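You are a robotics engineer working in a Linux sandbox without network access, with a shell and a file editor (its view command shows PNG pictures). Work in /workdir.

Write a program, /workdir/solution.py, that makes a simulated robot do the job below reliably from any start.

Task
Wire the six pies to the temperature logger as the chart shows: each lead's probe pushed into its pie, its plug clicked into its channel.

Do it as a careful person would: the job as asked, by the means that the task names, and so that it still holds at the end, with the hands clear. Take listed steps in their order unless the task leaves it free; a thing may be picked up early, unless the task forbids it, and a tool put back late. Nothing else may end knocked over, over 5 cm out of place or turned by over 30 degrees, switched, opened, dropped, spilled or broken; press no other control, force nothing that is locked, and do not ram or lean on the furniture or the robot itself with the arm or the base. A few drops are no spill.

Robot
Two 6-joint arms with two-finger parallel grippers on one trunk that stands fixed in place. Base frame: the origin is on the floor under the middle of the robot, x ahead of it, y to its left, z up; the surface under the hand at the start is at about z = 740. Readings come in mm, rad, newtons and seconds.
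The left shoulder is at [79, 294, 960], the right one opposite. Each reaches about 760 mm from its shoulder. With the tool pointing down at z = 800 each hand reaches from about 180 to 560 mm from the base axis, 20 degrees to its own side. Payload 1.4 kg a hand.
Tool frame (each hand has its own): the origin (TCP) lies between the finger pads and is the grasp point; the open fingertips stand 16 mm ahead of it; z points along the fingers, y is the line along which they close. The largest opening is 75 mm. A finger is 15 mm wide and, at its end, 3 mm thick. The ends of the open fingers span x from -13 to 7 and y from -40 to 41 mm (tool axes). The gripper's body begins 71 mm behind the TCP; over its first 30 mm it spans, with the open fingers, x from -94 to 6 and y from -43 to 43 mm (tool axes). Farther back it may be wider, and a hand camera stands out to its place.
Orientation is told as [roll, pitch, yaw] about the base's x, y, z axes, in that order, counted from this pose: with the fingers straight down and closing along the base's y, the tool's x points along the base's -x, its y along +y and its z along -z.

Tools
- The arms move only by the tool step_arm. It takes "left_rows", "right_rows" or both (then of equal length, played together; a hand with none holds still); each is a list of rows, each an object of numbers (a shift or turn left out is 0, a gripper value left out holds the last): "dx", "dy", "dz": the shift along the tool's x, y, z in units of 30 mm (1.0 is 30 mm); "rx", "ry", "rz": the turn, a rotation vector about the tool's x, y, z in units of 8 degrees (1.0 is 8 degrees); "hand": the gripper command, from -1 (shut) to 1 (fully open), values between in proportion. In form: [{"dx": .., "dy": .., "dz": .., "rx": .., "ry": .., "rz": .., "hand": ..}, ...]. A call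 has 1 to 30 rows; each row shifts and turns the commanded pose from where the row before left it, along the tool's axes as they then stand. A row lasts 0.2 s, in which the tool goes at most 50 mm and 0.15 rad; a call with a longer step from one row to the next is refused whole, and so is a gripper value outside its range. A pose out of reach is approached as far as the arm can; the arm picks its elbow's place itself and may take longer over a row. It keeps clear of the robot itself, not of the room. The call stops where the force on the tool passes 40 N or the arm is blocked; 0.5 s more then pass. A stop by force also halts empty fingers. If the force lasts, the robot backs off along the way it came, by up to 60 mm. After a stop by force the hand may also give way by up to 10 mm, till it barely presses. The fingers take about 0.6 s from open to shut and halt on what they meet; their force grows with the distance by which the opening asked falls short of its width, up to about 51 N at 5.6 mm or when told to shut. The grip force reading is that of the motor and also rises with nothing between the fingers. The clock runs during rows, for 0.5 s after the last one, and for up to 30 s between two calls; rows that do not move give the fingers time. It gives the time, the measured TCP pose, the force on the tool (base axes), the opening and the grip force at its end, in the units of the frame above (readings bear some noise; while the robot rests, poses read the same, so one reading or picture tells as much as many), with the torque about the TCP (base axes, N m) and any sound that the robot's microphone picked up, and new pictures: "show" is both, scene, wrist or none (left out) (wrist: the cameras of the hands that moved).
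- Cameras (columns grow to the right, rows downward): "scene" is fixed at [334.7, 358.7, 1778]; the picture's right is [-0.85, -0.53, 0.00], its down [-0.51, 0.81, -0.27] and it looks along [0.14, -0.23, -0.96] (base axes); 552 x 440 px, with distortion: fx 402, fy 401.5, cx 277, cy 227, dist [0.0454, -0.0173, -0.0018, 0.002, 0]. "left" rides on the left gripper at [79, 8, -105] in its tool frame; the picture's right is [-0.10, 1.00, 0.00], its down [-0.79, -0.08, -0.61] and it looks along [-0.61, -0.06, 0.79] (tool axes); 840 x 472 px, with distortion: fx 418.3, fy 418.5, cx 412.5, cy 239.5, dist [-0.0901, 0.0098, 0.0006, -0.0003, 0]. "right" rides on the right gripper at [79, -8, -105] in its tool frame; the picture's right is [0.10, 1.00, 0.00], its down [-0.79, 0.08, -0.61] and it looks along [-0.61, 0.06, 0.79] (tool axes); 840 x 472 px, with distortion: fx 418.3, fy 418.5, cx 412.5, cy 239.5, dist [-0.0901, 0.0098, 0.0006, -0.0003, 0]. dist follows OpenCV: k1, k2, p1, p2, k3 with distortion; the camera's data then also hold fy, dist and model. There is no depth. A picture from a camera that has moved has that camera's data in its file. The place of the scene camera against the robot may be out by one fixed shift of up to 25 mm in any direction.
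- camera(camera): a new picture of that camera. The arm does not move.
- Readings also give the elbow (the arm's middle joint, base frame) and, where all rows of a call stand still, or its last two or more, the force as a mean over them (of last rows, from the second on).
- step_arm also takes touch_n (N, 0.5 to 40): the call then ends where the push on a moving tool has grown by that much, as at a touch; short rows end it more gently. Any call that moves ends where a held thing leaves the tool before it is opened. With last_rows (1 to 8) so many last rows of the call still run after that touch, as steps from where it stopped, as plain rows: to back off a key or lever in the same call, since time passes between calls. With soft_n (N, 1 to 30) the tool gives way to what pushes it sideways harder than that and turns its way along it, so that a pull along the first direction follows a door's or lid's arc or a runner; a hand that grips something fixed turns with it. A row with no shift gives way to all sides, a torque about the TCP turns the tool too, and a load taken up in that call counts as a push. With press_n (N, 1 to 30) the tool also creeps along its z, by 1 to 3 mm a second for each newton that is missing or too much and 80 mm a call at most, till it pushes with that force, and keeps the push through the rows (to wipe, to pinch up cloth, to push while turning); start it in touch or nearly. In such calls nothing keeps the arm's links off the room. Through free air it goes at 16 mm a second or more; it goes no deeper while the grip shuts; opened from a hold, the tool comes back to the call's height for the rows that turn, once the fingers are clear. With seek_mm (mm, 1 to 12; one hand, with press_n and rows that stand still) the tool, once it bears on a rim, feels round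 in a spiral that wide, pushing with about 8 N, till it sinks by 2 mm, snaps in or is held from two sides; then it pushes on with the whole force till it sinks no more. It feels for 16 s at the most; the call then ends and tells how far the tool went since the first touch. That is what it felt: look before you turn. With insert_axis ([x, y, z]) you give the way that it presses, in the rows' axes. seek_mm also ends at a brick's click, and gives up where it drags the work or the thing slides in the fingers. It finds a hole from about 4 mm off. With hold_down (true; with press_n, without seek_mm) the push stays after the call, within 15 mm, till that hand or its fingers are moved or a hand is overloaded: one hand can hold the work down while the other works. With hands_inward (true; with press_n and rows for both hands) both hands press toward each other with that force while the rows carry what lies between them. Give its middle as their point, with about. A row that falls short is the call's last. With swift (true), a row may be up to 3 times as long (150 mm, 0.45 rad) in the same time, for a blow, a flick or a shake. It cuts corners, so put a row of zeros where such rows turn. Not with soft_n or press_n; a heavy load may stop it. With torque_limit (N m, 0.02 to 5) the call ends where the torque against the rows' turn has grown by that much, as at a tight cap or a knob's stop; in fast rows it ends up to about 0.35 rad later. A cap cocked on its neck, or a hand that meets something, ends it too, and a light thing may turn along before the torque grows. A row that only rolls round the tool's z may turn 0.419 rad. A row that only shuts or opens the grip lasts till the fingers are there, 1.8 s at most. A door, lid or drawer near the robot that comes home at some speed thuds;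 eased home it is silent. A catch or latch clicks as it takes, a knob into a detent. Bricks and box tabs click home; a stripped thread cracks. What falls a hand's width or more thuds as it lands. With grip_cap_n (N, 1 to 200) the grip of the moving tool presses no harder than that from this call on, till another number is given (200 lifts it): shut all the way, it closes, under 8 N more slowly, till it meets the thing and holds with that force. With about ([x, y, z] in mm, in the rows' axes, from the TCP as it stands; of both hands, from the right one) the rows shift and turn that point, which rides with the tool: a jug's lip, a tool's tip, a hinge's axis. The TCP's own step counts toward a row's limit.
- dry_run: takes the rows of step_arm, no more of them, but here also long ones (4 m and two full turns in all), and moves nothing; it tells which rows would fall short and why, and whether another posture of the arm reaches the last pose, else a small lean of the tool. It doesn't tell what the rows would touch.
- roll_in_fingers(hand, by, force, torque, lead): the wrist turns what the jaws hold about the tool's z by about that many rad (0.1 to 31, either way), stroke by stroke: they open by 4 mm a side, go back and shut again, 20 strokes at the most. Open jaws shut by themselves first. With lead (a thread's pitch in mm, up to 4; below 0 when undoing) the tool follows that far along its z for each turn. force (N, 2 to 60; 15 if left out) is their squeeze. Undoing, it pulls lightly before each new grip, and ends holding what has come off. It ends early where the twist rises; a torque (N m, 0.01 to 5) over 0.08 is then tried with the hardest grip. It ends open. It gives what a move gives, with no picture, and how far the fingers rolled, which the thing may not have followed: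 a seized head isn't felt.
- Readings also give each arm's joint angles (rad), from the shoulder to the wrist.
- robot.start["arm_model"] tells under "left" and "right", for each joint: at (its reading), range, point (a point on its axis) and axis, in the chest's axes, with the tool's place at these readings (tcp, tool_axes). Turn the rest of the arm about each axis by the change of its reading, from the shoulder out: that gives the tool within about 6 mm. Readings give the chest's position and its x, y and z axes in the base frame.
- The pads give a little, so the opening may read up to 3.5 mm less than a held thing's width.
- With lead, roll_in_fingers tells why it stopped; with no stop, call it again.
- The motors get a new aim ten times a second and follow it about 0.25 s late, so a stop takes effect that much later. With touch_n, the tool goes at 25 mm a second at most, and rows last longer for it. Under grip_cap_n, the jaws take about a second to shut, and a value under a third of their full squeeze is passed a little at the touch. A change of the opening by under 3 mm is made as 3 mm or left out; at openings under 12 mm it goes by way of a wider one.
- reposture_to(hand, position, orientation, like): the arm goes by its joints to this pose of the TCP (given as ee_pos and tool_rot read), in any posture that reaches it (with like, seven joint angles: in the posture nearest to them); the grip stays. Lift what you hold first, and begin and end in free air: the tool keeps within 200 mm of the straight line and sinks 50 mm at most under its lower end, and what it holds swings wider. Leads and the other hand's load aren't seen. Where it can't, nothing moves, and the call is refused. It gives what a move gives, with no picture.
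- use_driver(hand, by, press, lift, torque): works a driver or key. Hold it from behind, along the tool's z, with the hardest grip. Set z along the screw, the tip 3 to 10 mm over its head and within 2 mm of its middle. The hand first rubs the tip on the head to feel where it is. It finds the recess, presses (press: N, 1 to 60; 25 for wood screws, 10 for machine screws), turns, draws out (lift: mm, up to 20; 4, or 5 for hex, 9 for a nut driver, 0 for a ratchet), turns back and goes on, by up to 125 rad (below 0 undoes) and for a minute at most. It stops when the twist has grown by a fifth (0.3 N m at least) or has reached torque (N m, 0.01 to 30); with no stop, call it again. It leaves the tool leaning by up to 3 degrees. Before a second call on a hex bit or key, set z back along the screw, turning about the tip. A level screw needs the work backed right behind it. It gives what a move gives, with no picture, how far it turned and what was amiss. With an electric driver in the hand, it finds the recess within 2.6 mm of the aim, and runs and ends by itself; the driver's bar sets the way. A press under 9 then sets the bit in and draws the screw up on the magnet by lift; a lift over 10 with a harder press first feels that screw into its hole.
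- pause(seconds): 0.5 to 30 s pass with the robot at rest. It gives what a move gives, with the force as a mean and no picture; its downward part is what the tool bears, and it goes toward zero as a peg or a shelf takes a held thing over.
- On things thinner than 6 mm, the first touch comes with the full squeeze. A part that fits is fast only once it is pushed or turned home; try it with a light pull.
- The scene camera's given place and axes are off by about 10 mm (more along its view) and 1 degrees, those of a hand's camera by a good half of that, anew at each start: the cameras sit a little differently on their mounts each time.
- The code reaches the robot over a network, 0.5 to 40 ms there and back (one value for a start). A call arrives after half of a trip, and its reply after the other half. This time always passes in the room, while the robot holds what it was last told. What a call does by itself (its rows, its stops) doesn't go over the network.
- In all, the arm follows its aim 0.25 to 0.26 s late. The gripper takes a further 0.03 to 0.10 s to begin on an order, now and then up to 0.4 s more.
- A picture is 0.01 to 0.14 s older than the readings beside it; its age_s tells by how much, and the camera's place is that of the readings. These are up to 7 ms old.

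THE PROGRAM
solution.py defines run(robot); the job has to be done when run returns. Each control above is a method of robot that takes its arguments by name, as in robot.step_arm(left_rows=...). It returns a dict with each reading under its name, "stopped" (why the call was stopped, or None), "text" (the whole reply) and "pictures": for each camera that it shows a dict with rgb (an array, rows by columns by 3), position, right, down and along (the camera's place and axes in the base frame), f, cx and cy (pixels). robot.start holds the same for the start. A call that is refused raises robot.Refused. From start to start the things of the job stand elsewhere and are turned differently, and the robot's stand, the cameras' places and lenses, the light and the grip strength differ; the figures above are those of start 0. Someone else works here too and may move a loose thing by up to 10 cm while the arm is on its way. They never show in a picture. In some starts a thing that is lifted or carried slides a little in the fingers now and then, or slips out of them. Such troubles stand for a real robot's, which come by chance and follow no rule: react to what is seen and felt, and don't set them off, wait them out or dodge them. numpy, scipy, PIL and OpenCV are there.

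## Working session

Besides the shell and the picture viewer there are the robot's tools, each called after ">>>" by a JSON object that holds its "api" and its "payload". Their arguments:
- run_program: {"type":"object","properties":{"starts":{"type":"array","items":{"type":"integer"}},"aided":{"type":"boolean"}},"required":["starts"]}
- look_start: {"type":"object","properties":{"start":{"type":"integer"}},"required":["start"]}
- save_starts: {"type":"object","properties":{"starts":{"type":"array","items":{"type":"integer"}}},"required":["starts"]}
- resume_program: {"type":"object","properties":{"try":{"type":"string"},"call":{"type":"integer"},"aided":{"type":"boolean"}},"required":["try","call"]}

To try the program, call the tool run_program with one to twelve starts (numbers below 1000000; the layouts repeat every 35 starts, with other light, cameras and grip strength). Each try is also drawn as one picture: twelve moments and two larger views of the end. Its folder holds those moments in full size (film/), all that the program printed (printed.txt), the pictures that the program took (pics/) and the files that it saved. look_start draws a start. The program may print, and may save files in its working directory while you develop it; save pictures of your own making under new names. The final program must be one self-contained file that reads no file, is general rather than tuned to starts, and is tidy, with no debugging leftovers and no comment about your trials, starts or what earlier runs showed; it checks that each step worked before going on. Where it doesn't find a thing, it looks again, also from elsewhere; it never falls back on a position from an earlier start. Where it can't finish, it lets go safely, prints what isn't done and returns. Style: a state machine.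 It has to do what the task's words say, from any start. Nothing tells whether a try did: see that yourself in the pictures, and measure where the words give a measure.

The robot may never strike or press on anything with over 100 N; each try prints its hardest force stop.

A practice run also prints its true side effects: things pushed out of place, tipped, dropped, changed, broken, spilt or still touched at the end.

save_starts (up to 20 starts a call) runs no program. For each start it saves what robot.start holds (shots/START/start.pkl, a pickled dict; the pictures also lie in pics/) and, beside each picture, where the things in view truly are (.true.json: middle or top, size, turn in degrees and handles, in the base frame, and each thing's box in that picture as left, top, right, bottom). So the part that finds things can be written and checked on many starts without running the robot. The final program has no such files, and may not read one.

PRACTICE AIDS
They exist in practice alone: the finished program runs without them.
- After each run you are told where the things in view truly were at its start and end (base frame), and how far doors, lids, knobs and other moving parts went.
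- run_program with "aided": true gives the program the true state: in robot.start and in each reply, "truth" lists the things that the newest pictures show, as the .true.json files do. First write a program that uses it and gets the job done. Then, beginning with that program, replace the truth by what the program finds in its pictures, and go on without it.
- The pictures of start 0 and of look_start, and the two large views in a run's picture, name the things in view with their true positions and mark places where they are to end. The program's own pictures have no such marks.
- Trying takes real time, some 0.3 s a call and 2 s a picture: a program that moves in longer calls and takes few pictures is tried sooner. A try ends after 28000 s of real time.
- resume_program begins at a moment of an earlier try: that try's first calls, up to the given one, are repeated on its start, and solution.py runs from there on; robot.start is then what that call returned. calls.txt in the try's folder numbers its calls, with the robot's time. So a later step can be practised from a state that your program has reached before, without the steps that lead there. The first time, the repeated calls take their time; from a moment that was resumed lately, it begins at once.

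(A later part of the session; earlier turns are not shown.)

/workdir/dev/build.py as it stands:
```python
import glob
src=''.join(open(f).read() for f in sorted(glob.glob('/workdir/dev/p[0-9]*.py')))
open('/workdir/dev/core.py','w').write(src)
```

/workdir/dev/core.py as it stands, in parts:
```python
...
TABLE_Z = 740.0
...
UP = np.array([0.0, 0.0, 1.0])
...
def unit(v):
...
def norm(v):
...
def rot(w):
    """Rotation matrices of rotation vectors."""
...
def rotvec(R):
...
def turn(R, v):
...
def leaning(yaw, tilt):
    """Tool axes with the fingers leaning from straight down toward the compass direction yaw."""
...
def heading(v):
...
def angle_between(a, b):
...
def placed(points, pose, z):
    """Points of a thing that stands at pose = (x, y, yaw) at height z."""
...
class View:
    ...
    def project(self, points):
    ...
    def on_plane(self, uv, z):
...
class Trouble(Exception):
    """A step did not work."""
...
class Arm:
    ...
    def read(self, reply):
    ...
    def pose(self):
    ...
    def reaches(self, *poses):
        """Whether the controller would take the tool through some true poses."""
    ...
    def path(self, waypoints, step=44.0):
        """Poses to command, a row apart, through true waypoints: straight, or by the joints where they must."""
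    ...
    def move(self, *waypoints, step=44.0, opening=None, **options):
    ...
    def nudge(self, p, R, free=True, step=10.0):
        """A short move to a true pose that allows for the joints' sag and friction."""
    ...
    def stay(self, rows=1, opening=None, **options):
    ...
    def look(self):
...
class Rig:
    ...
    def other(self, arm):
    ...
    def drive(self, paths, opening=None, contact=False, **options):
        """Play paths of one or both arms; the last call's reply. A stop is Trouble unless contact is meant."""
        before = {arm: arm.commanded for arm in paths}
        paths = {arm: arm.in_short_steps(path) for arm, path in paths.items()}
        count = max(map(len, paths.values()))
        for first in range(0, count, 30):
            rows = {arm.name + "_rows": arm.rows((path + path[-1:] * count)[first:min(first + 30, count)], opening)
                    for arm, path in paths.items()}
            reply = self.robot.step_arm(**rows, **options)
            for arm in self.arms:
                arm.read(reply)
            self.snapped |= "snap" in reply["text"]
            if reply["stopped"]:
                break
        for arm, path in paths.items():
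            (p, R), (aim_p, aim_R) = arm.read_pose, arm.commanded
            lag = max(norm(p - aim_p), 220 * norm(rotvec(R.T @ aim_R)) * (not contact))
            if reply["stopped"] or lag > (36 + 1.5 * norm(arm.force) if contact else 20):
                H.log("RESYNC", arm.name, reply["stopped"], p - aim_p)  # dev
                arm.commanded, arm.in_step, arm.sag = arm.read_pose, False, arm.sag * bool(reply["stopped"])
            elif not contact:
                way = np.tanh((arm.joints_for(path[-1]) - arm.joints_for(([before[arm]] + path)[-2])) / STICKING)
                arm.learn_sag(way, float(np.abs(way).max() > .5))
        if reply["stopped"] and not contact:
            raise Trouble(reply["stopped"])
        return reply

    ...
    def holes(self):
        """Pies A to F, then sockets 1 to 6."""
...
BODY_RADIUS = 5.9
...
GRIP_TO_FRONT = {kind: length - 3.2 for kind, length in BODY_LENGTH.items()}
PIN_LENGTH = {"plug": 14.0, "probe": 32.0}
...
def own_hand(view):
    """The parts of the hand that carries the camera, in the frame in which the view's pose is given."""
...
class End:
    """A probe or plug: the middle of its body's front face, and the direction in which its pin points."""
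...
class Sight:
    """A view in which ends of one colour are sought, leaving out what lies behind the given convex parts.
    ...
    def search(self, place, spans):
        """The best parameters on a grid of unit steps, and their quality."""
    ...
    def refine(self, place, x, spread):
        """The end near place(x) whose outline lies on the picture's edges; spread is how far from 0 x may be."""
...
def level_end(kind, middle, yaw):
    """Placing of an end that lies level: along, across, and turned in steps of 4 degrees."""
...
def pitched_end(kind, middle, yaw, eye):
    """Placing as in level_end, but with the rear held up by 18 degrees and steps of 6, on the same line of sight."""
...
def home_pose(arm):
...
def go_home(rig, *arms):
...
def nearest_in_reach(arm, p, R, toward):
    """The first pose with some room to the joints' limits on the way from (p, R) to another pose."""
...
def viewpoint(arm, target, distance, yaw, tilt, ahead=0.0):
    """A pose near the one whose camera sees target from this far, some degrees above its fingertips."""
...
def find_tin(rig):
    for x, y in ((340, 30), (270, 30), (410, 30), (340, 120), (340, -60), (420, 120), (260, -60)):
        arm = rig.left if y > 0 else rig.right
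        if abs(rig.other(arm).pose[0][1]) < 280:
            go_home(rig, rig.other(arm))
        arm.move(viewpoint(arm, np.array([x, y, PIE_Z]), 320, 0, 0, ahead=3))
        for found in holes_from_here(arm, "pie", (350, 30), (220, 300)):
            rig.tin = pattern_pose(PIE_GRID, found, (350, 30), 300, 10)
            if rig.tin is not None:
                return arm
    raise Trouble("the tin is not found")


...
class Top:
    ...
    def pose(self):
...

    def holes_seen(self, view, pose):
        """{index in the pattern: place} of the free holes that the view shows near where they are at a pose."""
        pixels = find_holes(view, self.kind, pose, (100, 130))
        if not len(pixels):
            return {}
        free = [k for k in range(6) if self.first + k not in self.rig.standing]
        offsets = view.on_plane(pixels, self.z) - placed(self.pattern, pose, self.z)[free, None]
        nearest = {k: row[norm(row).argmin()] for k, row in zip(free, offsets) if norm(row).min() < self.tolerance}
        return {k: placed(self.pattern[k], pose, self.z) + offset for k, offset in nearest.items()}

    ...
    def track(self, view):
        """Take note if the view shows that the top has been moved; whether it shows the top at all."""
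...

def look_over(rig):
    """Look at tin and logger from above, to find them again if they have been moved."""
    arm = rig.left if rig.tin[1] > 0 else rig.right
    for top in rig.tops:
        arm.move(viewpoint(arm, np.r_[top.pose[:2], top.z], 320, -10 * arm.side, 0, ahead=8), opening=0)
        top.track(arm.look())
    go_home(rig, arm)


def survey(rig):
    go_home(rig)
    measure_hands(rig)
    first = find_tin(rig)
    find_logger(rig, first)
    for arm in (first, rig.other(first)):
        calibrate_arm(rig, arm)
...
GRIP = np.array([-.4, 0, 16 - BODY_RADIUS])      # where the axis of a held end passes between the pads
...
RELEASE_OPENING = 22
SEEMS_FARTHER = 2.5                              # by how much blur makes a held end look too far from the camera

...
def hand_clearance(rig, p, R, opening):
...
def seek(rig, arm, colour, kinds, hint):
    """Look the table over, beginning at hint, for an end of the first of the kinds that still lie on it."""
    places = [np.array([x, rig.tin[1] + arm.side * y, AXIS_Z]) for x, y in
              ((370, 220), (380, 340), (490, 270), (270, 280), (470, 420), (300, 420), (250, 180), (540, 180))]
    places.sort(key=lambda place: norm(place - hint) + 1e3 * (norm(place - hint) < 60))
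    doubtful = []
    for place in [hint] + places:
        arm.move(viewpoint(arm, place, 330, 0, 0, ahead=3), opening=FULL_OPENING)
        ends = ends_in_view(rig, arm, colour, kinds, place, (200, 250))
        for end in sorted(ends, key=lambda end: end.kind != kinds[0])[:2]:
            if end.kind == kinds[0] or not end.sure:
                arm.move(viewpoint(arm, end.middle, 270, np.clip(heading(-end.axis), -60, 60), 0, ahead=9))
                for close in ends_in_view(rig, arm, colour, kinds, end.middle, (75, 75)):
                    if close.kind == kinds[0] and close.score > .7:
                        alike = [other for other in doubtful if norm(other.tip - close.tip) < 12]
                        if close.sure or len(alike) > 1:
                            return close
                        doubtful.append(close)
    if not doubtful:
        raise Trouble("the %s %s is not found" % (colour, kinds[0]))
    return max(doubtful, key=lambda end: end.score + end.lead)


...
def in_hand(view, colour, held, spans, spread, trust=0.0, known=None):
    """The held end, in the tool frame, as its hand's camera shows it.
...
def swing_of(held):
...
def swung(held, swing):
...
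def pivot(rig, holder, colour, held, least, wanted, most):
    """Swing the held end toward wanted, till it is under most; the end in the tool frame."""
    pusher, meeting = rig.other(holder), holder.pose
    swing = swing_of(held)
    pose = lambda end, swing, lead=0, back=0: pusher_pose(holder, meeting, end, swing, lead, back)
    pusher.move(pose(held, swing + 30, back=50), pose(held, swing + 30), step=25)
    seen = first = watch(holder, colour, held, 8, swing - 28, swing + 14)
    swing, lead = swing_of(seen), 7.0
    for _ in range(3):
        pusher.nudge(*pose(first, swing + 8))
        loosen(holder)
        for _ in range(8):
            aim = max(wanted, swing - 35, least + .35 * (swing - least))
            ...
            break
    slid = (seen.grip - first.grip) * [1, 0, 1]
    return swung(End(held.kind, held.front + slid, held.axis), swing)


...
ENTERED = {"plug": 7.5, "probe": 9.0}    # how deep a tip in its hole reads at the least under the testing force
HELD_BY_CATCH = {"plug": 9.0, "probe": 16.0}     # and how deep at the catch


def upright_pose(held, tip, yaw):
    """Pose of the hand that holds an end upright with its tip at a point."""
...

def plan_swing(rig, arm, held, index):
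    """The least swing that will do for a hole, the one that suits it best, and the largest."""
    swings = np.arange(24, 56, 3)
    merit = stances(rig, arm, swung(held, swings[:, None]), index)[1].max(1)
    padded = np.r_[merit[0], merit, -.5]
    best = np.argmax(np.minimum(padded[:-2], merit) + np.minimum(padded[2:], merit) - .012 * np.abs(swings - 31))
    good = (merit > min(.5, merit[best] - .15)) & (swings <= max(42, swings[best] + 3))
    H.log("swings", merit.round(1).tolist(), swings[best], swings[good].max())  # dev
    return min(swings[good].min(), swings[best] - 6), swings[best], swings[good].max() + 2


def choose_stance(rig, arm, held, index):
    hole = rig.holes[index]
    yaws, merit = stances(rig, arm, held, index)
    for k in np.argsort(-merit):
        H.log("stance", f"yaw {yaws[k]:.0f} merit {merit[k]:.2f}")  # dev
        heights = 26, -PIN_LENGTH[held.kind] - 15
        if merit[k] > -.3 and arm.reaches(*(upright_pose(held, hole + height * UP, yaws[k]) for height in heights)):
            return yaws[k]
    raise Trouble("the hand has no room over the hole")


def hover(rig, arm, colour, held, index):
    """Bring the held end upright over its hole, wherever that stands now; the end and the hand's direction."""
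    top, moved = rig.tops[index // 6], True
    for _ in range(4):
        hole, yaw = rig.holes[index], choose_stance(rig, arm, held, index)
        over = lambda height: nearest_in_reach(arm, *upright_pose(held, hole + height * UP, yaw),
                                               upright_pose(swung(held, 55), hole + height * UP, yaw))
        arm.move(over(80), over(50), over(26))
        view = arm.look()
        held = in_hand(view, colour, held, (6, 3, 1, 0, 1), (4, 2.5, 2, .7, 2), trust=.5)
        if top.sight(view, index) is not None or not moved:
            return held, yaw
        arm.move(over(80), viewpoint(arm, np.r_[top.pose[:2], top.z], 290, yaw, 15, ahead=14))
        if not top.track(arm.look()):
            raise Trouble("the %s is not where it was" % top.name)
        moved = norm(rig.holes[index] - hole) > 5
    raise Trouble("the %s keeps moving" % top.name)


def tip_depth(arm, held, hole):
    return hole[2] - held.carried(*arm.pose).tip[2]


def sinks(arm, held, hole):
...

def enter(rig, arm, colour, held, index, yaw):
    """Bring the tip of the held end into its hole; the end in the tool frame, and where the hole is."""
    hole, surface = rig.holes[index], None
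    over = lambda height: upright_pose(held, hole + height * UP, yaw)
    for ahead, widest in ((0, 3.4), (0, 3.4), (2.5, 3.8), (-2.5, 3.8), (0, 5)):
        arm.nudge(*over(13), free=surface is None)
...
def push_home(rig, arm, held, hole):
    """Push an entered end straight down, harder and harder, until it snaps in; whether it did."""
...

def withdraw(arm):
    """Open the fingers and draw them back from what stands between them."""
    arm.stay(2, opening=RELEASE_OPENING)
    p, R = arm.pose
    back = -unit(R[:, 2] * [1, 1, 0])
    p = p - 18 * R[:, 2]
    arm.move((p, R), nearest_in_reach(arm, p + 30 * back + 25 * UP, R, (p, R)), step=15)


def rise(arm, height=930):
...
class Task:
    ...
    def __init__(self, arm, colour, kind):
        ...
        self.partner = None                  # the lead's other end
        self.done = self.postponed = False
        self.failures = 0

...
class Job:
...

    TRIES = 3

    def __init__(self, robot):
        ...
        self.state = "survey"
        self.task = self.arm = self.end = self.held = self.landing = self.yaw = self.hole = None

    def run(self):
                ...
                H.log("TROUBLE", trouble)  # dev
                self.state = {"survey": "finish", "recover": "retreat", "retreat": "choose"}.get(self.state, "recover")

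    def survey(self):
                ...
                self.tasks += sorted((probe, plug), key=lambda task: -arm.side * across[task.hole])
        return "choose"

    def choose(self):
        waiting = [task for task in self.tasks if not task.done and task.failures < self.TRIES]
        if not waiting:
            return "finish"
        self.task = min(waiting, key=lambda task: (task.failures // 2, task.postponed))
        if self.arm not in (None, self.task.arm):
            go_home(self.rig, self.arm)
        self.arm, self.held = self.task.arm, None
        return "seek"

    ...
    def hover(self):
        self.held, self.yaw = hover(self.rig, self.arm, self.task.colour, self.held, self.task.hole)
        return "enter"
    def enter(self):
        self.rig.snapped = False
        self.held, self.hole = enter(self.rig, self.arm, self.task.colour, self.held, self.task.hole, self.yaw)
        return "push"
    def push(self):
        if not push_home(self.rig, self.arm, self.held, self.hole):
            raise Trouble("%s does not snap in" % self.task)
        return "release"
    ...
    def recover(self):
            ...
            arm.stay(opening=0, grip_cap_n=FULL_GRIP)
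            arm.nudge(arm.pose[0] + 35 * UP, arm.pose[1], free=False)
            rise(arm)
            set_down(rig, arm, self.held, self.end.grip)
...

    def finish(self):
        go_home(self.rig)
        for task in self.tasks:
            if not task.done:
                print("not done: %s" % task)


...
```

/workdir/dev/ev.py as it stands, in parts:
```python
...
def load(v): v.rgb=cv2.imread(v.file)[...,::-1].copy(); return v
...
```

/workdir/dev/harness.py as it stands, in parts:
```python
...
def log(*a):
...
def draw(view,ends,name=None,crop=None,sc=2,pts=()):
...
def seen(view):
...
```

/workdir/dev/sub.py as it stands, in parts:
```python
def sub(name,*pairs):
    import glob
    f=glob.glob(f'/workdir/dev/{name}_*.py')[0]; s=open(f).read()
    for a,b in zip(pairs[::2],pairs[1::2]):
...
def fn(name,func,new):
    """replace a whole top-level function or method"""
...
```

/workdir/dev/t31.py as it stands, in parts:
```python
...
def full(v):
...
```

```bash
cd /workdir; grep -h "press\|RESYNC\|STATE.*_push\|sink" runs/024_start1/log.txt | cut -c1-130 | head -70
```

```text
[116 116] sink 15.7 [ 0.   0.  -6.4] [ 1.7 -0.6  2.4]
[116 116] STATE black_probe_push cpu8
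[117 117] press 4 depth 21.2 [ 0.   0.3 -5.4] [0.  0.5 5.2] None False
[118 118] press 8 depth 24.2 [-0.5 -0.3 -8.4] [0.8 1.7 5.1] None False
[119 119] RESYNC right None [30.6 31.6 39.3]
[119 119] press 12 depth 33.3 [ -0.9  -1.1 -17.5] [0.7 0.7 7. ] None True
[120 120] press 4 depth 35.8 [ -1.3  -1.5 -19.9] [ 1.6  0.2 14.4] None True
[121 121] press 0 depth 35.1 [ -0.1  -1.1 -19. ] [-0.7 -0.4  9.2] None True
[123 124] RESYNC right None [-24.3 -28.2 -30. ]
[234 241] RESYNC right None [32.6 32.7 58.3]
[234 241] sink 11.8 [-0.1 -1.5 -6.6] [ 1.3  0.8 10. ]
[234 241] STATE black_plug_push cpu14
[235 243] RESYNC right None [38.  39.4 70.3]
[235 243] press 12 depth 18.6 [-4.3 -4.  -6.4] [ 1.4  1.7 20.3] None False
[236 244] press 4 depth 24.4 [ -5.1  -3.7 -12.1] [ 0.7 -0.1 21.8] None True
[237 245] press 0 depth 23.0 [ -4.1  -2.7 -11.3] [-0.6 -0.7 22.9] None True
[238 246] RESYNC right stopped in row 1 (right hand): the force on the tool passed its limit at 85 N (the readings are from after 
[282 295] sink 6.8 [-0.1 -0.8 -3.9] [0.9 2.3 1.4]
[283 296] sink 9.1 [ 0.1 -0.1 -2.4] [0.6 1.2 2.1]
[283 296] STATE white_probe_push cpu18
[284 298] press 4 depth 11.8 [ 0.4 -0.6 -2.8] [0.5 1.  1.4] None False
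[285 299] press 8 depth 14.3 [ 0.1 -1.  -5.3] [2.  3.1 4.1] None False
[286 300] RESYNC right None [20.4 28.1 34.8]
[286 300] press 12 depth 15.0 [-1.4 -0.9 -6. ] [1.5 2.2 6.9] None False
[287 301] RESYNC right None [33.8 40.6 24.7]
[287 301] press 16 depth 33.7 [ -4.8  -4.7 -24.7] [ 4.6  4.5 12. ] None True
[288 302] press 4 depth 34.7 [ -5.1  -5.1 -25.8] [ 4.4  2.9 20.9] None True
[289 303] press 0 depth 34.0 [ -4.3  -5.  -25.1] [ 2.   2.  16.7] None True
[290 304] RESYNC right stopped in row 2 (right hand): the force on the tool passed its limit at 114 N (the readings are from after
```

```bash
cd /workdir; cat dev/t27.py; grep -h "swings\|stance\|STATE.*_swing\|watch" runs/024_start1/log.txt | cut -c1-130 | sed -n 9,28p
```

```text
import sys; sys.path.insert(0,'dev')
from ev import *
import core
H.log=lambda *a: out.append(a)
job=pickle.load(open('runs/017_start1/ck/65_choose.pkl','rb')); rig=job.rig
core.survey=lambda rig:None
for tin in [(433,92),(420,115),(430,-90),(350,0),(270,110),(270,-90)]:
    rig.tin=np.r_[tin,0.]; rig.logger=rig.tin+[148,0,0]; rig.standing=set(); job.tasks=[]; job.survey(); print(tin)
    for t in job.tasks:
        out=[]; t0=time.time()
        held=End(t.kind,GRIP+[GRIP_TO_FRONT[t.kind],0,0],np.array([1.,0,0]))
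        l,w,m=plan_swing(rig,t.arm,held,t.hole); t1=time.time()
        yaws,merit=stances(rig,t.arm,swung(held,w),t.hole)
        plan_meeting(rig,t.arm,held,rig.holes[t.partner.hole]+42*UP if t.partner.done else None)
        print('  ',t,l,w,m,'off',(merit.argmax()-4)*10,f'{merit.max():.2f}',out[-1][1:],out[0][1] if merit.max()<.7 else '',f'{t1-t0:.1f} {time.time()-t1:.1f}s' if tin[0]==433 else '')
        t.done=True; rig.standing.add(t.hole)
[141 139] STATE black_plug_swing cpu10
[141 139] swings [-3.4, -1.6, 1.0, 1.0, 1.0, 1.0, 1.0, 1.0, 1.0, 1.0, 0.7] 33 42
[144 145] watch [ 0.7 -0.3  8.4] swing 114.2 q0.67 seen1.00 w10.4
[148 150] watch [ 0.  -0.3  6.9] swing 86.1 q0.64 seen1.00 w11.5
[150 151] watch [-1.1 -0.5  7.7] swing 59.1 q0.66 seen1.00 w11.2
[152 152] watch [-0.6 -0.4  3.2] swing 28.7 q0.78 seen1.00 w11.2
[155 155] watch [ 0.6 -0.7  3.1] swing 28.7 q0.64 seen1.00 w10.4
[156 159] stance yaw 58 merit -0.51
[156 159] stance yaw 38 merit -0.52
[156 159] stance yaw 48 merit -0.71
[156 159] stance yaw 68 merit -1.27
[156 159] stance yaw 28 merit -1.31
[156 159] stance yaw 18 merit -2.29
[156 159] stance yaw 78 merit -2.31
[156 159] stance yaw 88 merit -3.33
[156 159] stance yaw 8 merit -3.43
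[200 203] STATE black_plug_swing cpu13
[200 203] swings [-3.0, -2.1, 1.0, 1.0, 1.0, 1.0, 1.0, 1.0, 1.0, 1.0, 0.6] 33 42
[203 209] watch [-0.8  0.6  5.9] swing 87.6 q0.66 seen1.00 w10.4
[207 212] watch [-0.7  0.8  5.7] swing 68.9 q0.62 seen1.00 w11.2
```

```bash
cd /workdir; mkdir -p old3; cp dev/p[0-9]*.py old3/; cat > /tmp/e1.py <<'EOF'
import sys; sys.path.insert(0,'/workdir/dev')
from sub import *
sub('p2','''            lag = max(norm(p - aim_p), 220 * norm(rotvec(R.T @ aim_R)) * (not contact))
            if reply["stopped"] or lag > (36 + 1.5 * norm(arm.force) if contact else 20):
''','''            if reply["stopped"] or not contact and max(norm(p - aim_p), 220 * norm(rotvec(R.T @ aim_R))) > 20:
''')
sub('p5','SEEMS_FARTHER = 2.5 ','SEEMS_FARTHER = 2.0 ')
fn('p5','refit','''
def refit(view, colour, end, spans, table=None):
    """A lying end as a new picture shows it, and that picture's Sight; table is its height, once it has been felt."""
    sight = Sight(view, colour, own_hand(view))
    lying = end.kind, view.on_plane(view.project(end.middle), (table or TABLE_Z) + BODY_RADIUS), heading(end.axis)
    place = level_end(*lying)
    found = sight.refine(place, sight.search(place, spans)[0], np.full(3, 9.0))
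    was_pitched = end.axis[2] < 0
    if found.quality < .82 and (was_pitched or table is None):
        place = pitched_end(*lying, view.pos)
        pitched = sight.refine(place, sight.search(place, spans + (2,))[0], np.full(4, 9.0))
        H.log(f"level q{found.quality:.2f} pitched {-pitched.axis[2] * 57:.0f} q{pitched.quality:.2f}")  # dev
        if pitched.axis[2] < -.12 and pitched.quality > found.quality + (.03 if was_pitched else .08):
            found = pitched
    H.log("refit", found.middle - end.middle, f"{heading(-found.axis):.1f} q{found.quality:.2f} seen{found.seen:.2f}")  # dev
    H.draw(view, [found], "refit", 100)  # dev
    if found.quality < .25:
        raise Trouble("the %s %s has moved" % (colour, end.kind))
    return found, sight
''')
sub('p6','slid = (seen.grip - first.grip) * [1, 0, 1]','slid = (seen.grip - first.grip) * [1, 0, .5]',
 'swing, lead = swing_of(seen), 7.0','swing, lead = swing_of(seen), 8.0')
fn('p7','upright_pose','''
def upright_pose(held, tip, stance):
    """Pose of the hand that holds an end with its tip at a point.

    A stance is the hand's compass direction and the degrees by which the end leans from upright along it."""
    yaw, lean = np.moveaxis(stance, -1, 0)
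    R = leaning(yaw, swing_of(held))
    R = rot(np.radians(lean)[..., None] * R[..., 1]) @ rot(np.cross(turn(R, held.axis), -UP)) @ R
    return tip - turn(R, held.tip), R
''')
fn('p7','stances','''
def stances(rig, arm, held, index, leans=(0,)):
    """Stances over a hole, and their merit: 1 with ample room, 0 or less with none."""
    hole, offsets = rig.holes[index], np.array(list(itertools.product(range(-40, 41, 10), leans)), float)
    options = offsets + [heading(hole - arm.base), 0]
    over = lambda height: upright_pose(held, hole + height * UP, options)
    depth = PIN_LENGTH[held.kind]
    room = np.minimum(arm.room(*over(25)), arm.room(*over(-depth - 12)))
    gap = hand_clearance(rig, *over(-depth), RELEASE_OPENING)
    return options, np.minimum(np.minimum((room - .02) / .07, (gap + 8) / 16), 1) - np.abs(offsets) @ [.005, .25]
''')
fn('p7','plan_swing','''
def plan_swing(rig, arm, held, index):
    """The least swing that will do for a hole, the one that suits it best, and the largest."""
    swings = np.arange(22, 59, 3)
    merit = stances(rig, arm, swung(held, swings[:, None]), index)[1].max(1)
    good = swings[merit > min(.4, merit.max() - .3)]
    least, most = good.min() - 1, good.max() + 1
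    wanted = min(max(31, least + 9), least + .45 * (most - least))
    H.log("swings", merit.round(1).tolist(), least, wanted, most)  # dev
    return min(least, wanted - 5), wanted, min(most + 1, max(42, wanted + 7))
''')
fn('p7','choose_stance','''
def choose_stance(rig, arm, held, index):
    hole = rig.holes[index]
    options, merit = stances(rig, arm, held, index, leans=(0, -2.5, 2.5, -4.5, 4.5))
    for k in np.argsort(-merit)[:12]:
        H.log("stance", options[k], f"merit {merit[k]:.2f}")  # dev
        heights = 26, -PIN_LENGTH[held.kind] - 15
        if merit[k] > -.8 and arm.reaches(*(upright_pose(held, hole + height * UP, options[k]) for height in heights)):
            return options[k]
    raise Trouble("the hand has no room over the hole")
''')
fn('p7','hover','''
def hover(rig, arm, colour, held, index):
    """Bring the held end upright over its hole, wherever that stands now; the end and the hand's stance."""
    top, moved = rig.tops[index // 6], True
    for _ in range(4):
        hole, stance = rig.holes[index], choose_stance(rig, arm, held, index)
        over = lambda height: nearest_in_reach(arm, *upright_pose(held, hole + height * UP, stance),
                                               upright_pose(swung(held, 55), hole + height * UP, stance))
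        if rig.standing:
            arm.move(over(80), over(50), over(26))
        else:
            p, R = arm.pose          # a low way drags the lead's other end least
            arm.move(nearest_in_reach(arm, np.r_[p[:2], over(26)[0][2]], R, over(26)), over(26))
        view = arm.look()
        held = in_hand(view, colour, held, (6, 3, 1, 0, 1), (4, 2.5, 2, .7, 2), trust=.5)
        if top.sight(view, index) is not None or not moved:
            return held, stance
        arm.move(over(80), viewpoint(arm, np.r_[top.pose[:2], top.z], 290, stance[0], 15, ahead=14))
        if not top.track(arm.look()):
            raise Trouble("the %s is not where it was" % top.name)
        moved = norm(rig.holes[index] - hole) > 5
    raise Trouble("the %s keeps moving" % top.name)
''')
sub('p7','def enter(rig, arm, colour, held, index, yaw):','def enter(rig, arm, colour, held, index, stance):',
 'over = lambda height: upright_pose(held, hole + height * UP, yaw)\n    for ahead','over = lambda height: upright_pose(held, hole + height * UP, stance)\n    for ahead')
fn('p7','withdraw','''
def withdraw(arm):
    """Open the fingers and draw them back along their length, so that they slip out from under any lead."""
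    arm.stay(2, opening=RELEASE_OPENING)
    p, R = arm.pose
    drawn = lambda height: nearest_in_reach(arm, p + R[:, 2] * height / R[2, 2], R, (p + height * UP, R))
    arm.move(drawn(18), step=12)
    arm.move(drawn(45), drawn(OVER_LEADS - p[2]), step=22)
''')
fn('p7','rise','''
def rise(arm):
    """Take the hand up over the leads, and point the fingers down, so that none stays hanging on them."""
    p, R = arm.pose
    raised = nearest_in_reach(arm, np.r_[p[:2], max(p[2], OVER_LEADS + 10)], R, home_pose(arm))
    steep = leaning(heading(np.cross(R[:, 1], UP)), 0)
    arm.move(raised, nearest_in_reach(arm, raised[0], steep, raised), step=30)
''')
sub('p7','''HELD_BY_CATCH = {"plug": 9.0, "probe": 16.0}     # and how deep at the catch
''','''HELD_BY_CATCH = {"plug": 9.0, "probe": 16.0}     # and how deep at the catch
OVER_LEADS = 905                         # height of the TCP at which the fingers clear the leads of standing ends
''')
sub('p8','self.landing = self.yaw = self.hole','self.landing = self.stance = self.hole','self.held, self.yaw = hover','self.held, self.stance = hover','self.task.hole, self.yaw)','self.task.hole, self.stance)',
'''        return "choose"

    def choose(self):''','''        # A lead that starts in the middle of the tin has the longest way over it, and so goes first.
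        self.tasks.sort(key=lambda task: min(-task.arm.side * across[end.hole] for end in (task, task.partner)) < 0)
        return "choose"

    def choose(self):''')
EOF
python3 /tmp/e1.py && python3 dev/build.py && sed -i 's/yaws,merit=stances(rig,t.arm,swung(held,w),t.hole)/yaws,merit=stances(rig,t.arm,swung(held,w),t.hole)/; s/print(.  .,t,l,w,m,/print("  ",t,round(l),round(w),round(m),/' dev/t27.py && python3 dev/t27.py 2>&1 | cut -c1-170
```

```text
(433, 92)
   the black probe 27 36 43 off 0 1.00 (array([-10., 190.,  35.,  20.]), 'room 0.56')  0.2 0.1s
   the black plug 48 53 57 off 10 0.69 (array([-10., 190.,  35.,  20.]), 'room 0.56') [-15.9, -14.2, -12.5, -10.8, -9.1, -7.4, -5.7, -3.9, -2.4, -0.7, 0.9, 0.4, 0.0] 0.2 
   the white probe 21 31 42 off 0 1.00 (array([-10., 190.,  35.,  20.]), 'room 0.56')  0.1 0.1s
   the white plug 39 48 55 off 0 1.00 (array([-10., 190.,  35.,  20.]), 'room 0.56')  0.2 0.1s
   the purple plug 30 39 46 off 0 1.00 (array([-10., 190.,  35.,  20.]), 'room 0.56')  0.2 0.1s
   the purple probe 21 31 42 off 0 1.00 (array([-10., 190.,  35.,  20.]), 'room 0.56')  0.1 0.1s
   the green plug 21 31 42 off 0 1.00 (array([-10., 190.,  35.,  20.]), 'room 0.42')  0.1 0.1s
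   the green probe 21 31 42 off 0 1.00 (array([-10., 190.,  35.,  20.]), 'room 0.41')  0.1 0.1s
   the blue probe 21 31 42 off 0 1.00 (array([-10., 190.,  35.,  20.]), 'room 0.41')  0.1 0.1s
   the blue plug 27 36 43 off 20 0.88 (array([-10., 190.,  35.,  20.]), 'room 0.42')  0.2 0.1s
   the red probe 21 31 42 off 0 1.00 (array([-10., 190.,  35.,  20.]), 'room 0.41')  0.1 0.1s
   the red plug 21 31 42 off 20 0.90 (array([-10., 190.,  35.,  20.]), 'room 0.42')  0.1 0.1s
(420, 115)
   the black probe 27 36 43 off 0 1.00 (array([-10., 190.,  35.,  20.]), 'room 0.57')  
   the black plug 48 53 57 off 10 0.69 (array([-10., 190.,  35.,  20.]), 'room 0.57') [-16.7, -14.9, -13.2, -11.4, -9.5, -7.4, -6.1, -4.8, -3.2, -1.9, 0.6, 0.5, 0.0] 
   the white probe 21 31 42 off 0 1.00 (array([-10., 190.,  35.,  20.]), 'room 0.57')  
   the white plug 39 48 55 off 0 1.00 (array([-10., 190.,  35.,  20.]), 'room 0.57')  
   the purple plug 30 39 46 off 0 1.00 (array([-10., 190.,  35.,  20.]), 'room 0.57')  
   the purple probe 21 31 42 off 0 1.00 (array([-10., 190.,  35.,  20.]), 'room 0.57')  
   the green plug 21 31 42 off 0 1.00 (array([-10., 190.,  35.,  20.]), 'room 0.34')  
   the green probe 21 31 42 off 0 1.00 (array([-10., 190.,  35.,  20.]), 'room 0.33')  
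   the blue probe 21 31 42 off 0 1.00 (array([-10., 190.,  35.,  20.]), 'room 0.33')  
   the blue plug 21 31 42 off 20 0.87 (array([-10., 190.,  35.,  20.]), 'room 0.34')  
   the red probe 21 31 42 off 0 1.00 (array([-10., 190.,  35.,  20.]), 'room 0.33')  
   the red plug 21 31 42 off 20 0.90 (array([-10., 190.,  35.,  20.]), 'room 0.34')  
(430, -90)
   the black probe 21 31 42 off 0 1.00 (array([-10., 190.,  35.,  20.]), 'room 0.35')  
   the black plug 27 36 43 off 0 1.00 (array([-10., 190.,  35.,  20.]), 'room 0.35')  
   the green plug 30 39 46 off 0 1.00 (array([-10., 190.,  35.,  20.]), 'room 0.57')  
   the green probe 21 31 42 off 0 1.00 (array([-10., 190.,  35.,  20.]), 'room 0.57')  
   the blue probe 21 31 42 off 0 1.00 (array([-10., 190.,  35.,  20.]), 'room 0.57')  
   the blue plug 47 52 57 off 0 0.41 (array([-10., 190.,  35.,  20.]), 'room 0.57') [-15.3, -13.6, -11.9, -10.3, -8.6, -6.9, -5.2, -3.3, -2.0, 0.4, 0.4, 0.4, 0.0] 
   the red probe 21 31 42 off 0 1.00 (array([-10., 190.,  35.,  20.]), 'room 0.57')  
   the red plug 39 47 54 off 30 0.85 (array([-10., 190.,  35.,  20.]), 'room 0.57')  
   the white probe 21 31 42 off 0 1.00 (array([-10., 190.,  35.,  20.]), 'room 0.35')  
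   the white plug 21 31 42 off -20 0.90 (array([-10., 190.,  35.,  20.]), 'room 0.35')  
   the purple plug 21 31 42 off 0 1.00 (array([-10., 190.,  35.,  20.]), 'room 0.35')  
   the purple probe 21 31 42 off 0 1.00 (array([-10., 190.,  35.,  20.]), 'room 0.35')  
(350, 0)
   the black probe 21 31 42 off 0 1.00 (array([-10., 190.,  35.,  20.]), 'room 0.35')  
   the black plug 24 33 42 off 0 1.00 (array([-10., 190.,  35.,  20.]), 'room 0.38')  
   the green plug 21 31 42 off 0 1.00 (array([-10., 190.,  35.,  20.]), 'room 0.40')  
   the green probe 21 31 42 off 0 1.00 (array([-10., 190.,  35.,  20.]), 'room 0.38')  
   the blue probe 21 31 42 off 0 1.00 (array([-10., 190.,  35.,  20.]), 'room 0.38')  
   the blue plug 21 31 42 off 0 1.00 (array([-10., 190.,  35.,  20.]), 'room 0.40')  
   the red probe 21 31 42 off 0 1.00 (array([-10., 190.,  35.,  20.]), 'room 0.38')  
   the red plug 21 31 42 off -30 0.85 (array([-10., 190.,  35.,  20.]), 'room 0.40')  
   the white probe 21 31 42 off 0 1.00 (array([-10., 190.,  35.,  20.]), 'room 0.35')  
   the white plug 21 31 42 off -30 0.85 (array([-10., 190.,  35.,  20.]), 'room 0.38')  
   the purple plug 21 31 42 off 0 1.00 (array([-10., 190.,  35.,  20.]), 'room 0.38')  
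   the purple probe 21 31 42 off 0 1.00 (array([-10., 190.,  35.,  20.]), 'room 0.35')  
(270, 110)
   the black probe 21 31 42 off 0 1.00 (array([ 30., 190.,  35.,  20.]), 'room 0.21')  
   the black plug 27 36 43 off 0 1.00 (array([ 30., 190.,  35.,  20.]), 'room 0.24')  
   the white probe 21 31 42 off 40 0.54 (array([ 30., 190.,  35.,  20.]), 'room 0.21') [0.9, 0.7, 0.5, 0.5, 0.6, 0.6, 0.6, 0.6, 0.6, 0.6, 0.6, 0.5, 0.5] 
   the white plug 21 31 42 off 0 1.00 (array([ 30., 190.,  35.,  20.]), 'room 0.24')  
   the purple plug 21 31 42 off 0 1.00 (array([ 30., 190.,  35.,  20.]), 'room 0.24')  
   the purple probe 21 31 42 off 0 1.00 (array([ 30., 190.,  35.,  20.]), 'room 0.21')  
   the green plug 21 31 42 off 0 0.99 (array([ 30., 190.,  35.,  20.]), 'room 0.29')  
   the green probe 18 23 27 off 10 0.73 (array([ 30., 190.,  35.,  20.]), 'room 0.27')  
   the blue probe 21 31 42 off 0 1.00 (array([ 30., 190.,  35.,  20.]), 'room 0.27')  
   the blue plug 21 31 42 off -30 0.85 (array([ 30., 190.,  35.,  20.]), 'room 0.29')  
   the red probe 20 25 30 off -20 0.72 (array([ 30., 190.,  35.,  20.]), 'room 0.27')  
   the red plug 21 31 42 off 20 0.86 (array([ 30., 190.,  35.,  20.]), 'room 0.29')  
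(270, -90)
   the black probe 21 31 42 off 0 1.00 (array([ 30., 190.,  35.,  20.]), 'room 0.21')  
   the black plug 21 31 42 off 0 1.00 (array([ 30., 190.,  35.,  20.]), 'room 0.24')  
   the green plug 21 31 42 off 0 1.00 (array([ 30., 190.,  35.,  20.]), 'room 0.26')  
   the green probe 18 23 27 off 40 0.44 (array([ 30., 190.,  35.,  20.]), 'room 0.23') [0.5, 0.3, 0.1, 0.1, 0.2, 0.2, 0.2, 0.2, 0.2, 0.2, 0.2, 0.1, 0.1] 
   the blue probe 21 31 42 off 0 1.00 (array([ 30., 190.,  35.,  20.]), 'room 0.23')  
   the blue plug 24 33 42 off 0 1.00 (array([ 30., 190.,  35.,  20.]), 'room 0.26')  
   the red probe 18 23 27 off 40 0.64 (array([ 30., 190.,  35.,  20.]), 'room 0.23') [0.7, 0.5, 0.2, 0.1, 0.1, 0.2, 0.2, 0.2, 0.1, 0.1, 0.1, 0.0, -0.1] 
   the red plug 21 31 42 off -20 0.90 (array([ 30., 190.,  35.,  20.]), 'room 0.26')  
   the white probe 18 23 27 off -40 0.77 (array([ 30., 190.,  35.,  20.]), 'room 0.21')  
   the white plug 21 31 42 off -30 0.85 (array([ 30., 190.,  35.,  20.]), 'room 0.24')  
   the purple plug 21 31 42 off 0 0.99 (array([ 30., 190.,  35.,  20.]), 'room 0.24')  
   the purple probe 21 31 42 off 0 1.00 (array([ 30., 190.,  35.,  20.]), 'room 0.21')  
```

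```bash
cd /workdir; cat > /tmp/e2.py <<'EOF'
import sys; sys.path.insert(0,'/workdir/dev')
from sub import *
sub('p7','good = swings[merit > min(.4, merit.max() - .3)]','good = swings[merit > min(.05, merit.max() - .3)]')
EOF
python3 /tmp/e2.py && python3 dev/build.py && python3 dev/t27.py 2>&1 | cut -c1-48 | grep -v "21 31 42"
cat > dev/t34.py <<'EOF'
import sys; sys.path.insert(0,'dev')
from ev import *
import core
H.log=lambda *a: None
job=pickle.load(open('runs/024_start1/ck/65_choose.pkl','rb')); rig=job.rig
def tilt(R): return round(float(angle_between(R[:,2],-UP)))
for tin in [(433,92),(430,-90),(350,0),(270,110),(270,-90)]:
    rig.tin=np.r_[tin,0.]; rig.logger=rig.tin+[148,0,0]; rig.standing=set(); job.tasks=[]; core.survey=lambda r:None; job.survey(); print(tin)
    for t in job.tasks:
        arm=t.arm
        held=End(t.kind,GRIP+[GRIP_TO_FRONT[t.kind],0,0],np.array([1.,0,0]))
        l,w,m=plan_swing(rig,arm,held,t.hole); h=swung(held,w)
        o,merit=stances(rig,arm,h,t.hole); st=o[merit.argmax()]
        p,R=upright_pose(h,rig.holes[t.hole]-PIN_LENGTH[t.kind]*UP,st)
        drawn = lambda height: nearest_in_reach(arm, p + R[:, 2] * height / R[2, 2], R, (p + height * UP, R))
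        ws=[drawn(18),drawn(45),drawn(905-p[2])]
        p2=ws[-1][0]
        raised = nearest_in_reach(arm, np.r_[p2[:2], 915], R, home_pose(arm))
        steep = leaning(heading(np.cross(R[:, 1], UP)), 0)
        e=nearest_in_reach(arm, raised[0], steep, raised)
        print('  ',t,round(w),[round(norm((x[0]-p)[:2])) for x in ws],[round(float(arm.room(*x)),2) for x in ws],round(norm(raised[0]-p2)),tilt(e[1]),round(heading(np.cross(R[:, 1], UP))-st[0]))
        t.done=True; rig.standing.add(t.hole)
a=rig.left
for d,ah in((330,3),(270,9)): print(viewpoint(a,np.array([380,200,746.]),d,0,0,ahead=ah)[0])
EOF
python3 dev/t34.py
```

```text
(433, 92)
   the black probe 24 33 42 off 0 1.00 (array([-
   the black plug 48 53 57 off 10 0.69 (array([-
   the white plug 39 48 55 off 0 1.00 (array([-1
   the purple plug 30 39 46 off 0 1.00 (array([-
   the blue plug 27 36 43 off 20 0.88 (array([-1
(420, 115)
   the black probe 27 36 43 off 0 1.00 (array([-
   the black plug 48 53 57 off 10 0.69 (array([-
   the white plug 39 48 55 off 0 1.00 (array([-1
   the purple plug 30 39 46 off 0 1.00 (array([-
(430, -90)
   the black plug 27 36 43 off 0 1.00 (array([-1
   the green plug 30 39 46 off 0 1.00 (array([-1
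   the blue plug 47 52 57 off 0 0.41 (array([-10
   the red plug 39 48 55 off 30 0.81 (array([-10
(350, 0)
(270, 110)
   the black plug 27 36 43 off 0 1.00 (array([ 3
   the green probe 21 30 42 off -10 0.26 (array(
   the red probe 21 27 36 off -30 0.46 (array([ 
(270, -90)
   the blue plug 24 33 42 off 0 1.00 (array([ 30
   the white probe 20 25 30 off -40 0.55 (array(
(433, 92)
   the black probe 33 [12, 29, 49] [0.45, 0.49, 0.52] 10 16 0
   the black plug 53 [24, 60, 107] [0.36, 0.49, 0.61] 10 32 0
   the white probe 31 [11, 27, 45] [0.67, 0.68, 0.73] 10 0 0
   the white plug 48 [20, 50, 88] [0.46, 0.55, 0.64] 10 24 0
   the purple plug 39 [15, 36, 63] [0.45, 0.5, 0.55] 10 23 0
   the purple probe 31 [11, 27, 45] [0.6, 0.62, 0.64] 10 6 0
   the green plug 31 [11, 27, 46] [0.55, 0.58, 0.59] 10 9 0
   the green probe 31 [11, 27, 45] [0.52, 0.55, 0.61] 10 0 0
   the blue probe 31 [11, 27, 45] [0.83, 0.82, 0.83] 10 0 0
   the blue plug 36 [13, 33, 56] [0.43, 0.47, 0.5] 10 22 0
   the red probe 31 [11, 27, 45] [0.48, 0.5, 0.5] 10 0 0
   the red plug 31 [11, 27, 46] [0.45, 0.48, 0.49] 10 16 0
(430, -90)
   the black probe 31 [11, 27, 45] [0.76, 0.77, 0.78] 10 0 0
   the black plug 36 [13, 33, 56] [0.47, 0.52, 0.55] 10 18 0
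   the green plug 39 [15, 36, 63] [0.46, 0.51, 0.56] 10 19 0
   the green probe 31 [11, 27, 45] [0.62, 0.64, 0.66] 10 3 0
   the blue probe 31 [11, 27, 45] [0.61, 0.63, 0.65] 10 6 0
   the blue plug 52 [23, 57, 100] [0.35, 0.48, 0.6] 10 31 0
   the red probe 31 [11, 27, 45] [0.58, 0.6, 0.66] 10 0 0
   the red plug 48 [20, 50, 88] [0.36, 0.43, 0.5] 10 29 0
   the white probe 31 [11, 27, 45] [0.47, 0.5, 0.45] 10 0 0
   the white plug 31 [11, 27, 46] [0.46, 0.49, 0.5] 10 15 0
   the purple plug 31 [11, 27, 46] [0.56, 0.58, 0.6] 10 9 0
   the purple probe 31 [11, 27, 45] [0.81, 0.8, 0.82] 10 0 0
(350, 0)
   the black probe 31 [11, 27, 45] [0.65, 0.67, 0.72] 10 0 0
   the black plug 31 [11, 27, 46] [0.44, 0.48, 0.5] 10 15 0
   the green plug 31 [11, 27, 46] [0.7, 0.71, 0.72] 10 0 0
   the green probe 31 [11, 27, 45] [0.31, 0.38, 0.45] 10 0 0
   the blue probe 31 [11, 27, 45] [0.53, 0.55, 0.61] 10 0 0
   the blue plug 31 [11, 27, 46] [0.44, 0.47, 0.5] 10 16 0
   the red probe 31 [11, 27, 45] [0.26, 0.34, 0.35] 10 0 0
   the red plug 31 [11, 27, 46] [0.54, 0.56, 0.56] 10 6 0
   the white probe 31 [11, 27, 45] [0.3, 0.37, 0.3] 10 0 0
   the white plug 31 [11, 27, 46] [0.54, 0.56, 0.56] 10 9 0
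   the purple plug 31 [11, 27, 46] [0.7, 0.71, 0.73] 10 3 0
   the purple probe 31 [11, 27, 45] [0.57, 0.59, 0.63] 10 0 0
(270, 110)
   the black probe 31 [11, 27, 45] [0.46, 0.49, 0.5] 10 0 0
   the black plug 36 [13, 33, 56] [0.45, 0.5, 0.54] 10 18 0
   the white probe 31 [11, 27, 45] [0.16, 0.2, 0.3] 10 0 0
   the white plug 31 [11, 27, 46] [0.56, 0.58, 0.6] 10 9 0
   the purple plug 31 [11, 27, 46] [0.71, 0.73, 0.74] 10 0 0
   the purple probe 31 [11, 27, 45] [0.41, 0.47, 0.47] 10 0 0
   the green plug 31 [11, 27, 46] [0.57, 0.58, 0.58] 10 0 0
   the green probe 29 [10, 25, 41] [0.07, 0.12, 0.07] 10 0 0
   the blue probe 31 [11, 27, 45] [0.2, 0.18, 0.09] 10 0 0
   the blue plug 31 [11, 27, 46] [0.79, 0.79, 0.79] 10 0 0
   the red probe 29 [10, 25, 41] [0.1, 0.13, 0.16] 10 0 0
   the red plug 31 [11, 27, 46] [0.52, 0.53, 0.59] 10 0 0
(270, -90)
   the black probe 31 [11, 27, 45] [0.29, 0.37, 0.29] 10 0 0
   the black plug 31 [11, 27, 46] [0.71, 0.72, 0.76] 10 0 0
   the green plug 31 [11, 27, 46] [0.68, 0.69, 0.73] 10 0 0
   the green probe 31 [11, 27, 45] [0.07, 0.16, 0.29] 10 0 0
   the blue probe 31 [11, 27, 45] [0.32, 0.39, 0.46] 10 0 0
   the blue plug 33 [12, 29, 50] [0.45, 0.49, 0.52] 10 16 0
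   the red probe 25 [8, 21, 34] [0.1, 0.13, 0.22] 10 0 0
   the red plug 31 [11, 27, 46] [0.58, 0.6, 0.61] 10 6 0
   the white probe 23 [8, 19, 32] [0.14, 0.14, 0.15] 10 0 0
   the white plug 31 [11, 27, 46] [0.52, 0.54, 0.59] 10 0 0
   the purple plug 31 [11, 27, 46] [0.57, 0.58, 0.57] 10 0 0
   the purple probe 31 [11, 27, 45] [0.22, 0.18, 0.11] 10 0 0
[303.7 210.7 931.5]
[357.5 207.3 890.6]
```

```bash
cd /workdir; cat > /tmp/e3.py <<'EOF'
import sys; sys.path.insert(0,'/workdir/dev')
from sub import *
fn('p7','rise','''
def rise(arm):
    """Take the hand up over the leads, and point the fingers down, so that none stays hanging on them."""
    p, R = arm.pose
    p, R = nearest_in_reach(arm, np.r_[p[:2], max(p[2], OVER_LEADS + 10)], R, home_pose(arm))
    steep = leaning(heading(np.cross(R[:, 1], UP)), 0)
    easy = np.r_[arm.base[:2] + 260 * unit((p - arm.base)[:2]), OVER_LEADS + 10]
    arm.move((p, R), nearest_in_reach(arm, p, steep, (easy, steep)), step=30)


def draw_out(arm):
    """Lift the held end straight up, out of any hole that it is in."""
    p, R = arm.pose
    for height in (12, 25, 40):
        arm.nudge(p + height * UP, R, free=False)
        if arm.pose[0][2] - p[2] < height - 11:
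            raise Trouble("the held end is stuck")
''')
sub('p5','viewpoint(arm, end.middle, 270, np.clip','viewpoint(arm, end.middle, 280, np.clip')
sub('p4','''    def holes_seen(self, view, pose):
        """{index in the pattern: place} of the free holes that the view shows near where they are at a pose."""''',
'''    def holes_seen(self, view, pose, taken=False):
        """{index in the pattern: place} of the free holes, or the taken ones, that show near their places at a pose."""''',
'free = [k for k in range(6) if self.first + k not in self.rig.standing]','sought = [k for k in range(6) if (self.first + k in self.rig.standing) == taken]',
'placed(self.pattern, pose, self.z)[free, None]','placed(self.pattern, pose, self.z)[sought, None]','zip(free, offsets)','zip(sought, offsets)')
fn('p4','look_over','''
def look_over(rig):
    """Look at tin and logger from above, to find them again if they have been moved; the taken holes that are empty."""
    arm, empty = rig.left if rig.tin[1] > 0 else rig.right, set()
    for top in rig.tops:
        arm.move(viewpoint(arm, np.r_[top.pose[:2], top.z], 320, -10 * arm.side, 0, ahead=8), opening=0)
        view = arm.look()
        top.track(view)
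        seen = top.holes_seen(view, top.pose, taken=True)
        empty |= {top.first + k for k, place in seen.items() if norm(place - rig.holes[top.first + k]) < 4}
        H.draw(view, [], "over", sc=1)  # dev
    go_home(rig, arm)
    H.log("empty", empty)  # dev
    return empty
''')
sub('p8','        self.done = self.postponed = False\n        self.failures = 0','        self.done = False\n        self.failures = 0',
'    TRIES = 3','    TRIES = 4',
'''            return "finish"
        self.task = min(waiting, key=lambda task: (task.failures // 2, task.postponed))
''','''            return "inspect"
        self.task = min(waiting, key=lambda task: task.failures // 2)
''',
'self.arm, self.held = self.task.arm, None\n','self.arm, self.held, self.rig.snapped = self.task.arm, None, False\n',
'''        if not push_home(self.rig, self.arm, self.held, self.hole):
''','''        if not any(push_home(self.rig, self.arm, self.held, self.hole) for _ in range(2)):
''',
'{"survey": "finish", "recover": "retreat", "retreat": "choose"}.get(self.state, "recover")','self.AFTER_TROUBLE.get(self.state, "recover")',
'    TRIES = 4\n','''    TRIES = 4
    AFTER_TROUBLE = {"survey": "finish", "release": "retreat", "recover": "retreat", "retreat": "choose",
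                     "inspect": "finish", "finish": None}
''',
'''        if abs(rig.other(arm).pose''','''        if rig.snapped and self.held is not None and tip_depth(arm, self.held, rig.holes[self.task.hole]) > 5:
            return "release"
        if abs(rig.other(arm).pose''',
'            arm.nudge(arm.pose[0] + 35 * UP, arm.pose[1], free=False)\n','            draw_out(arm)\n',
'''    def finish(self):
        go_home(self.rig)
        for task in self.tasks:
            if not task.done:
                print("not done: %s" % task)
''','''    def inspect(self):
        """See that no end has come out again."""
        go_home(self.rig)
        empty = look_over(self.rig)
        self.rig.standing -= empty
        for task in self.tasks:
            if task.hole in empty:
                task.done, task.failures = False, task.failures + 1
        return "choose" if empty else "finish"

    def finish(self):
        left = [str(task) for task in self.tasks if not task.done] if self.tasks else ["all of the wiring"]
        print("not done: " + ", ".join(left) if left else "all six pies are wired")
        go_home(self.rig)
''')
EOF
python3 /tmp/e3.py && cat > dev/build.py <<'EOF'
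import glob,sys
src=''.join(open(f).read() for f in sorted(glob.glob('/workdir/dev/p[0-9]*.py')))
open('/workdir/dev/core.py','w').write(src)
clean=''.join(l for l in src.splitlines(True) if not l.rstrip().endswith('# dev'))
open('/workdir/dev/clean.py','w').write(clean)
compile(clean,'clean','exec')
if 'final' in sys.argv: open('/workdir/solution.py','w').write(clean)
EOF
python3 dev/build.py && python3 -m pyflakes dev/core.py 2>&1 | head; grep -n "H\.\|# dev" dev/clean.py | head
cat > solution.py <<'EOF'
import sys; sys.path.insert(0,'/workdir/dev')
from core import *
import harness as H
H.STOP=lambda job: job.state=='choose' and sum(t.failures for t in job.tasks)>=4
EOF
```

```text
python3.13: No module named pyflakes
678:GRIP_TO_FRONT = {kind: length - 3.2 for kind, length in BODY_LENGTH.items()}
```

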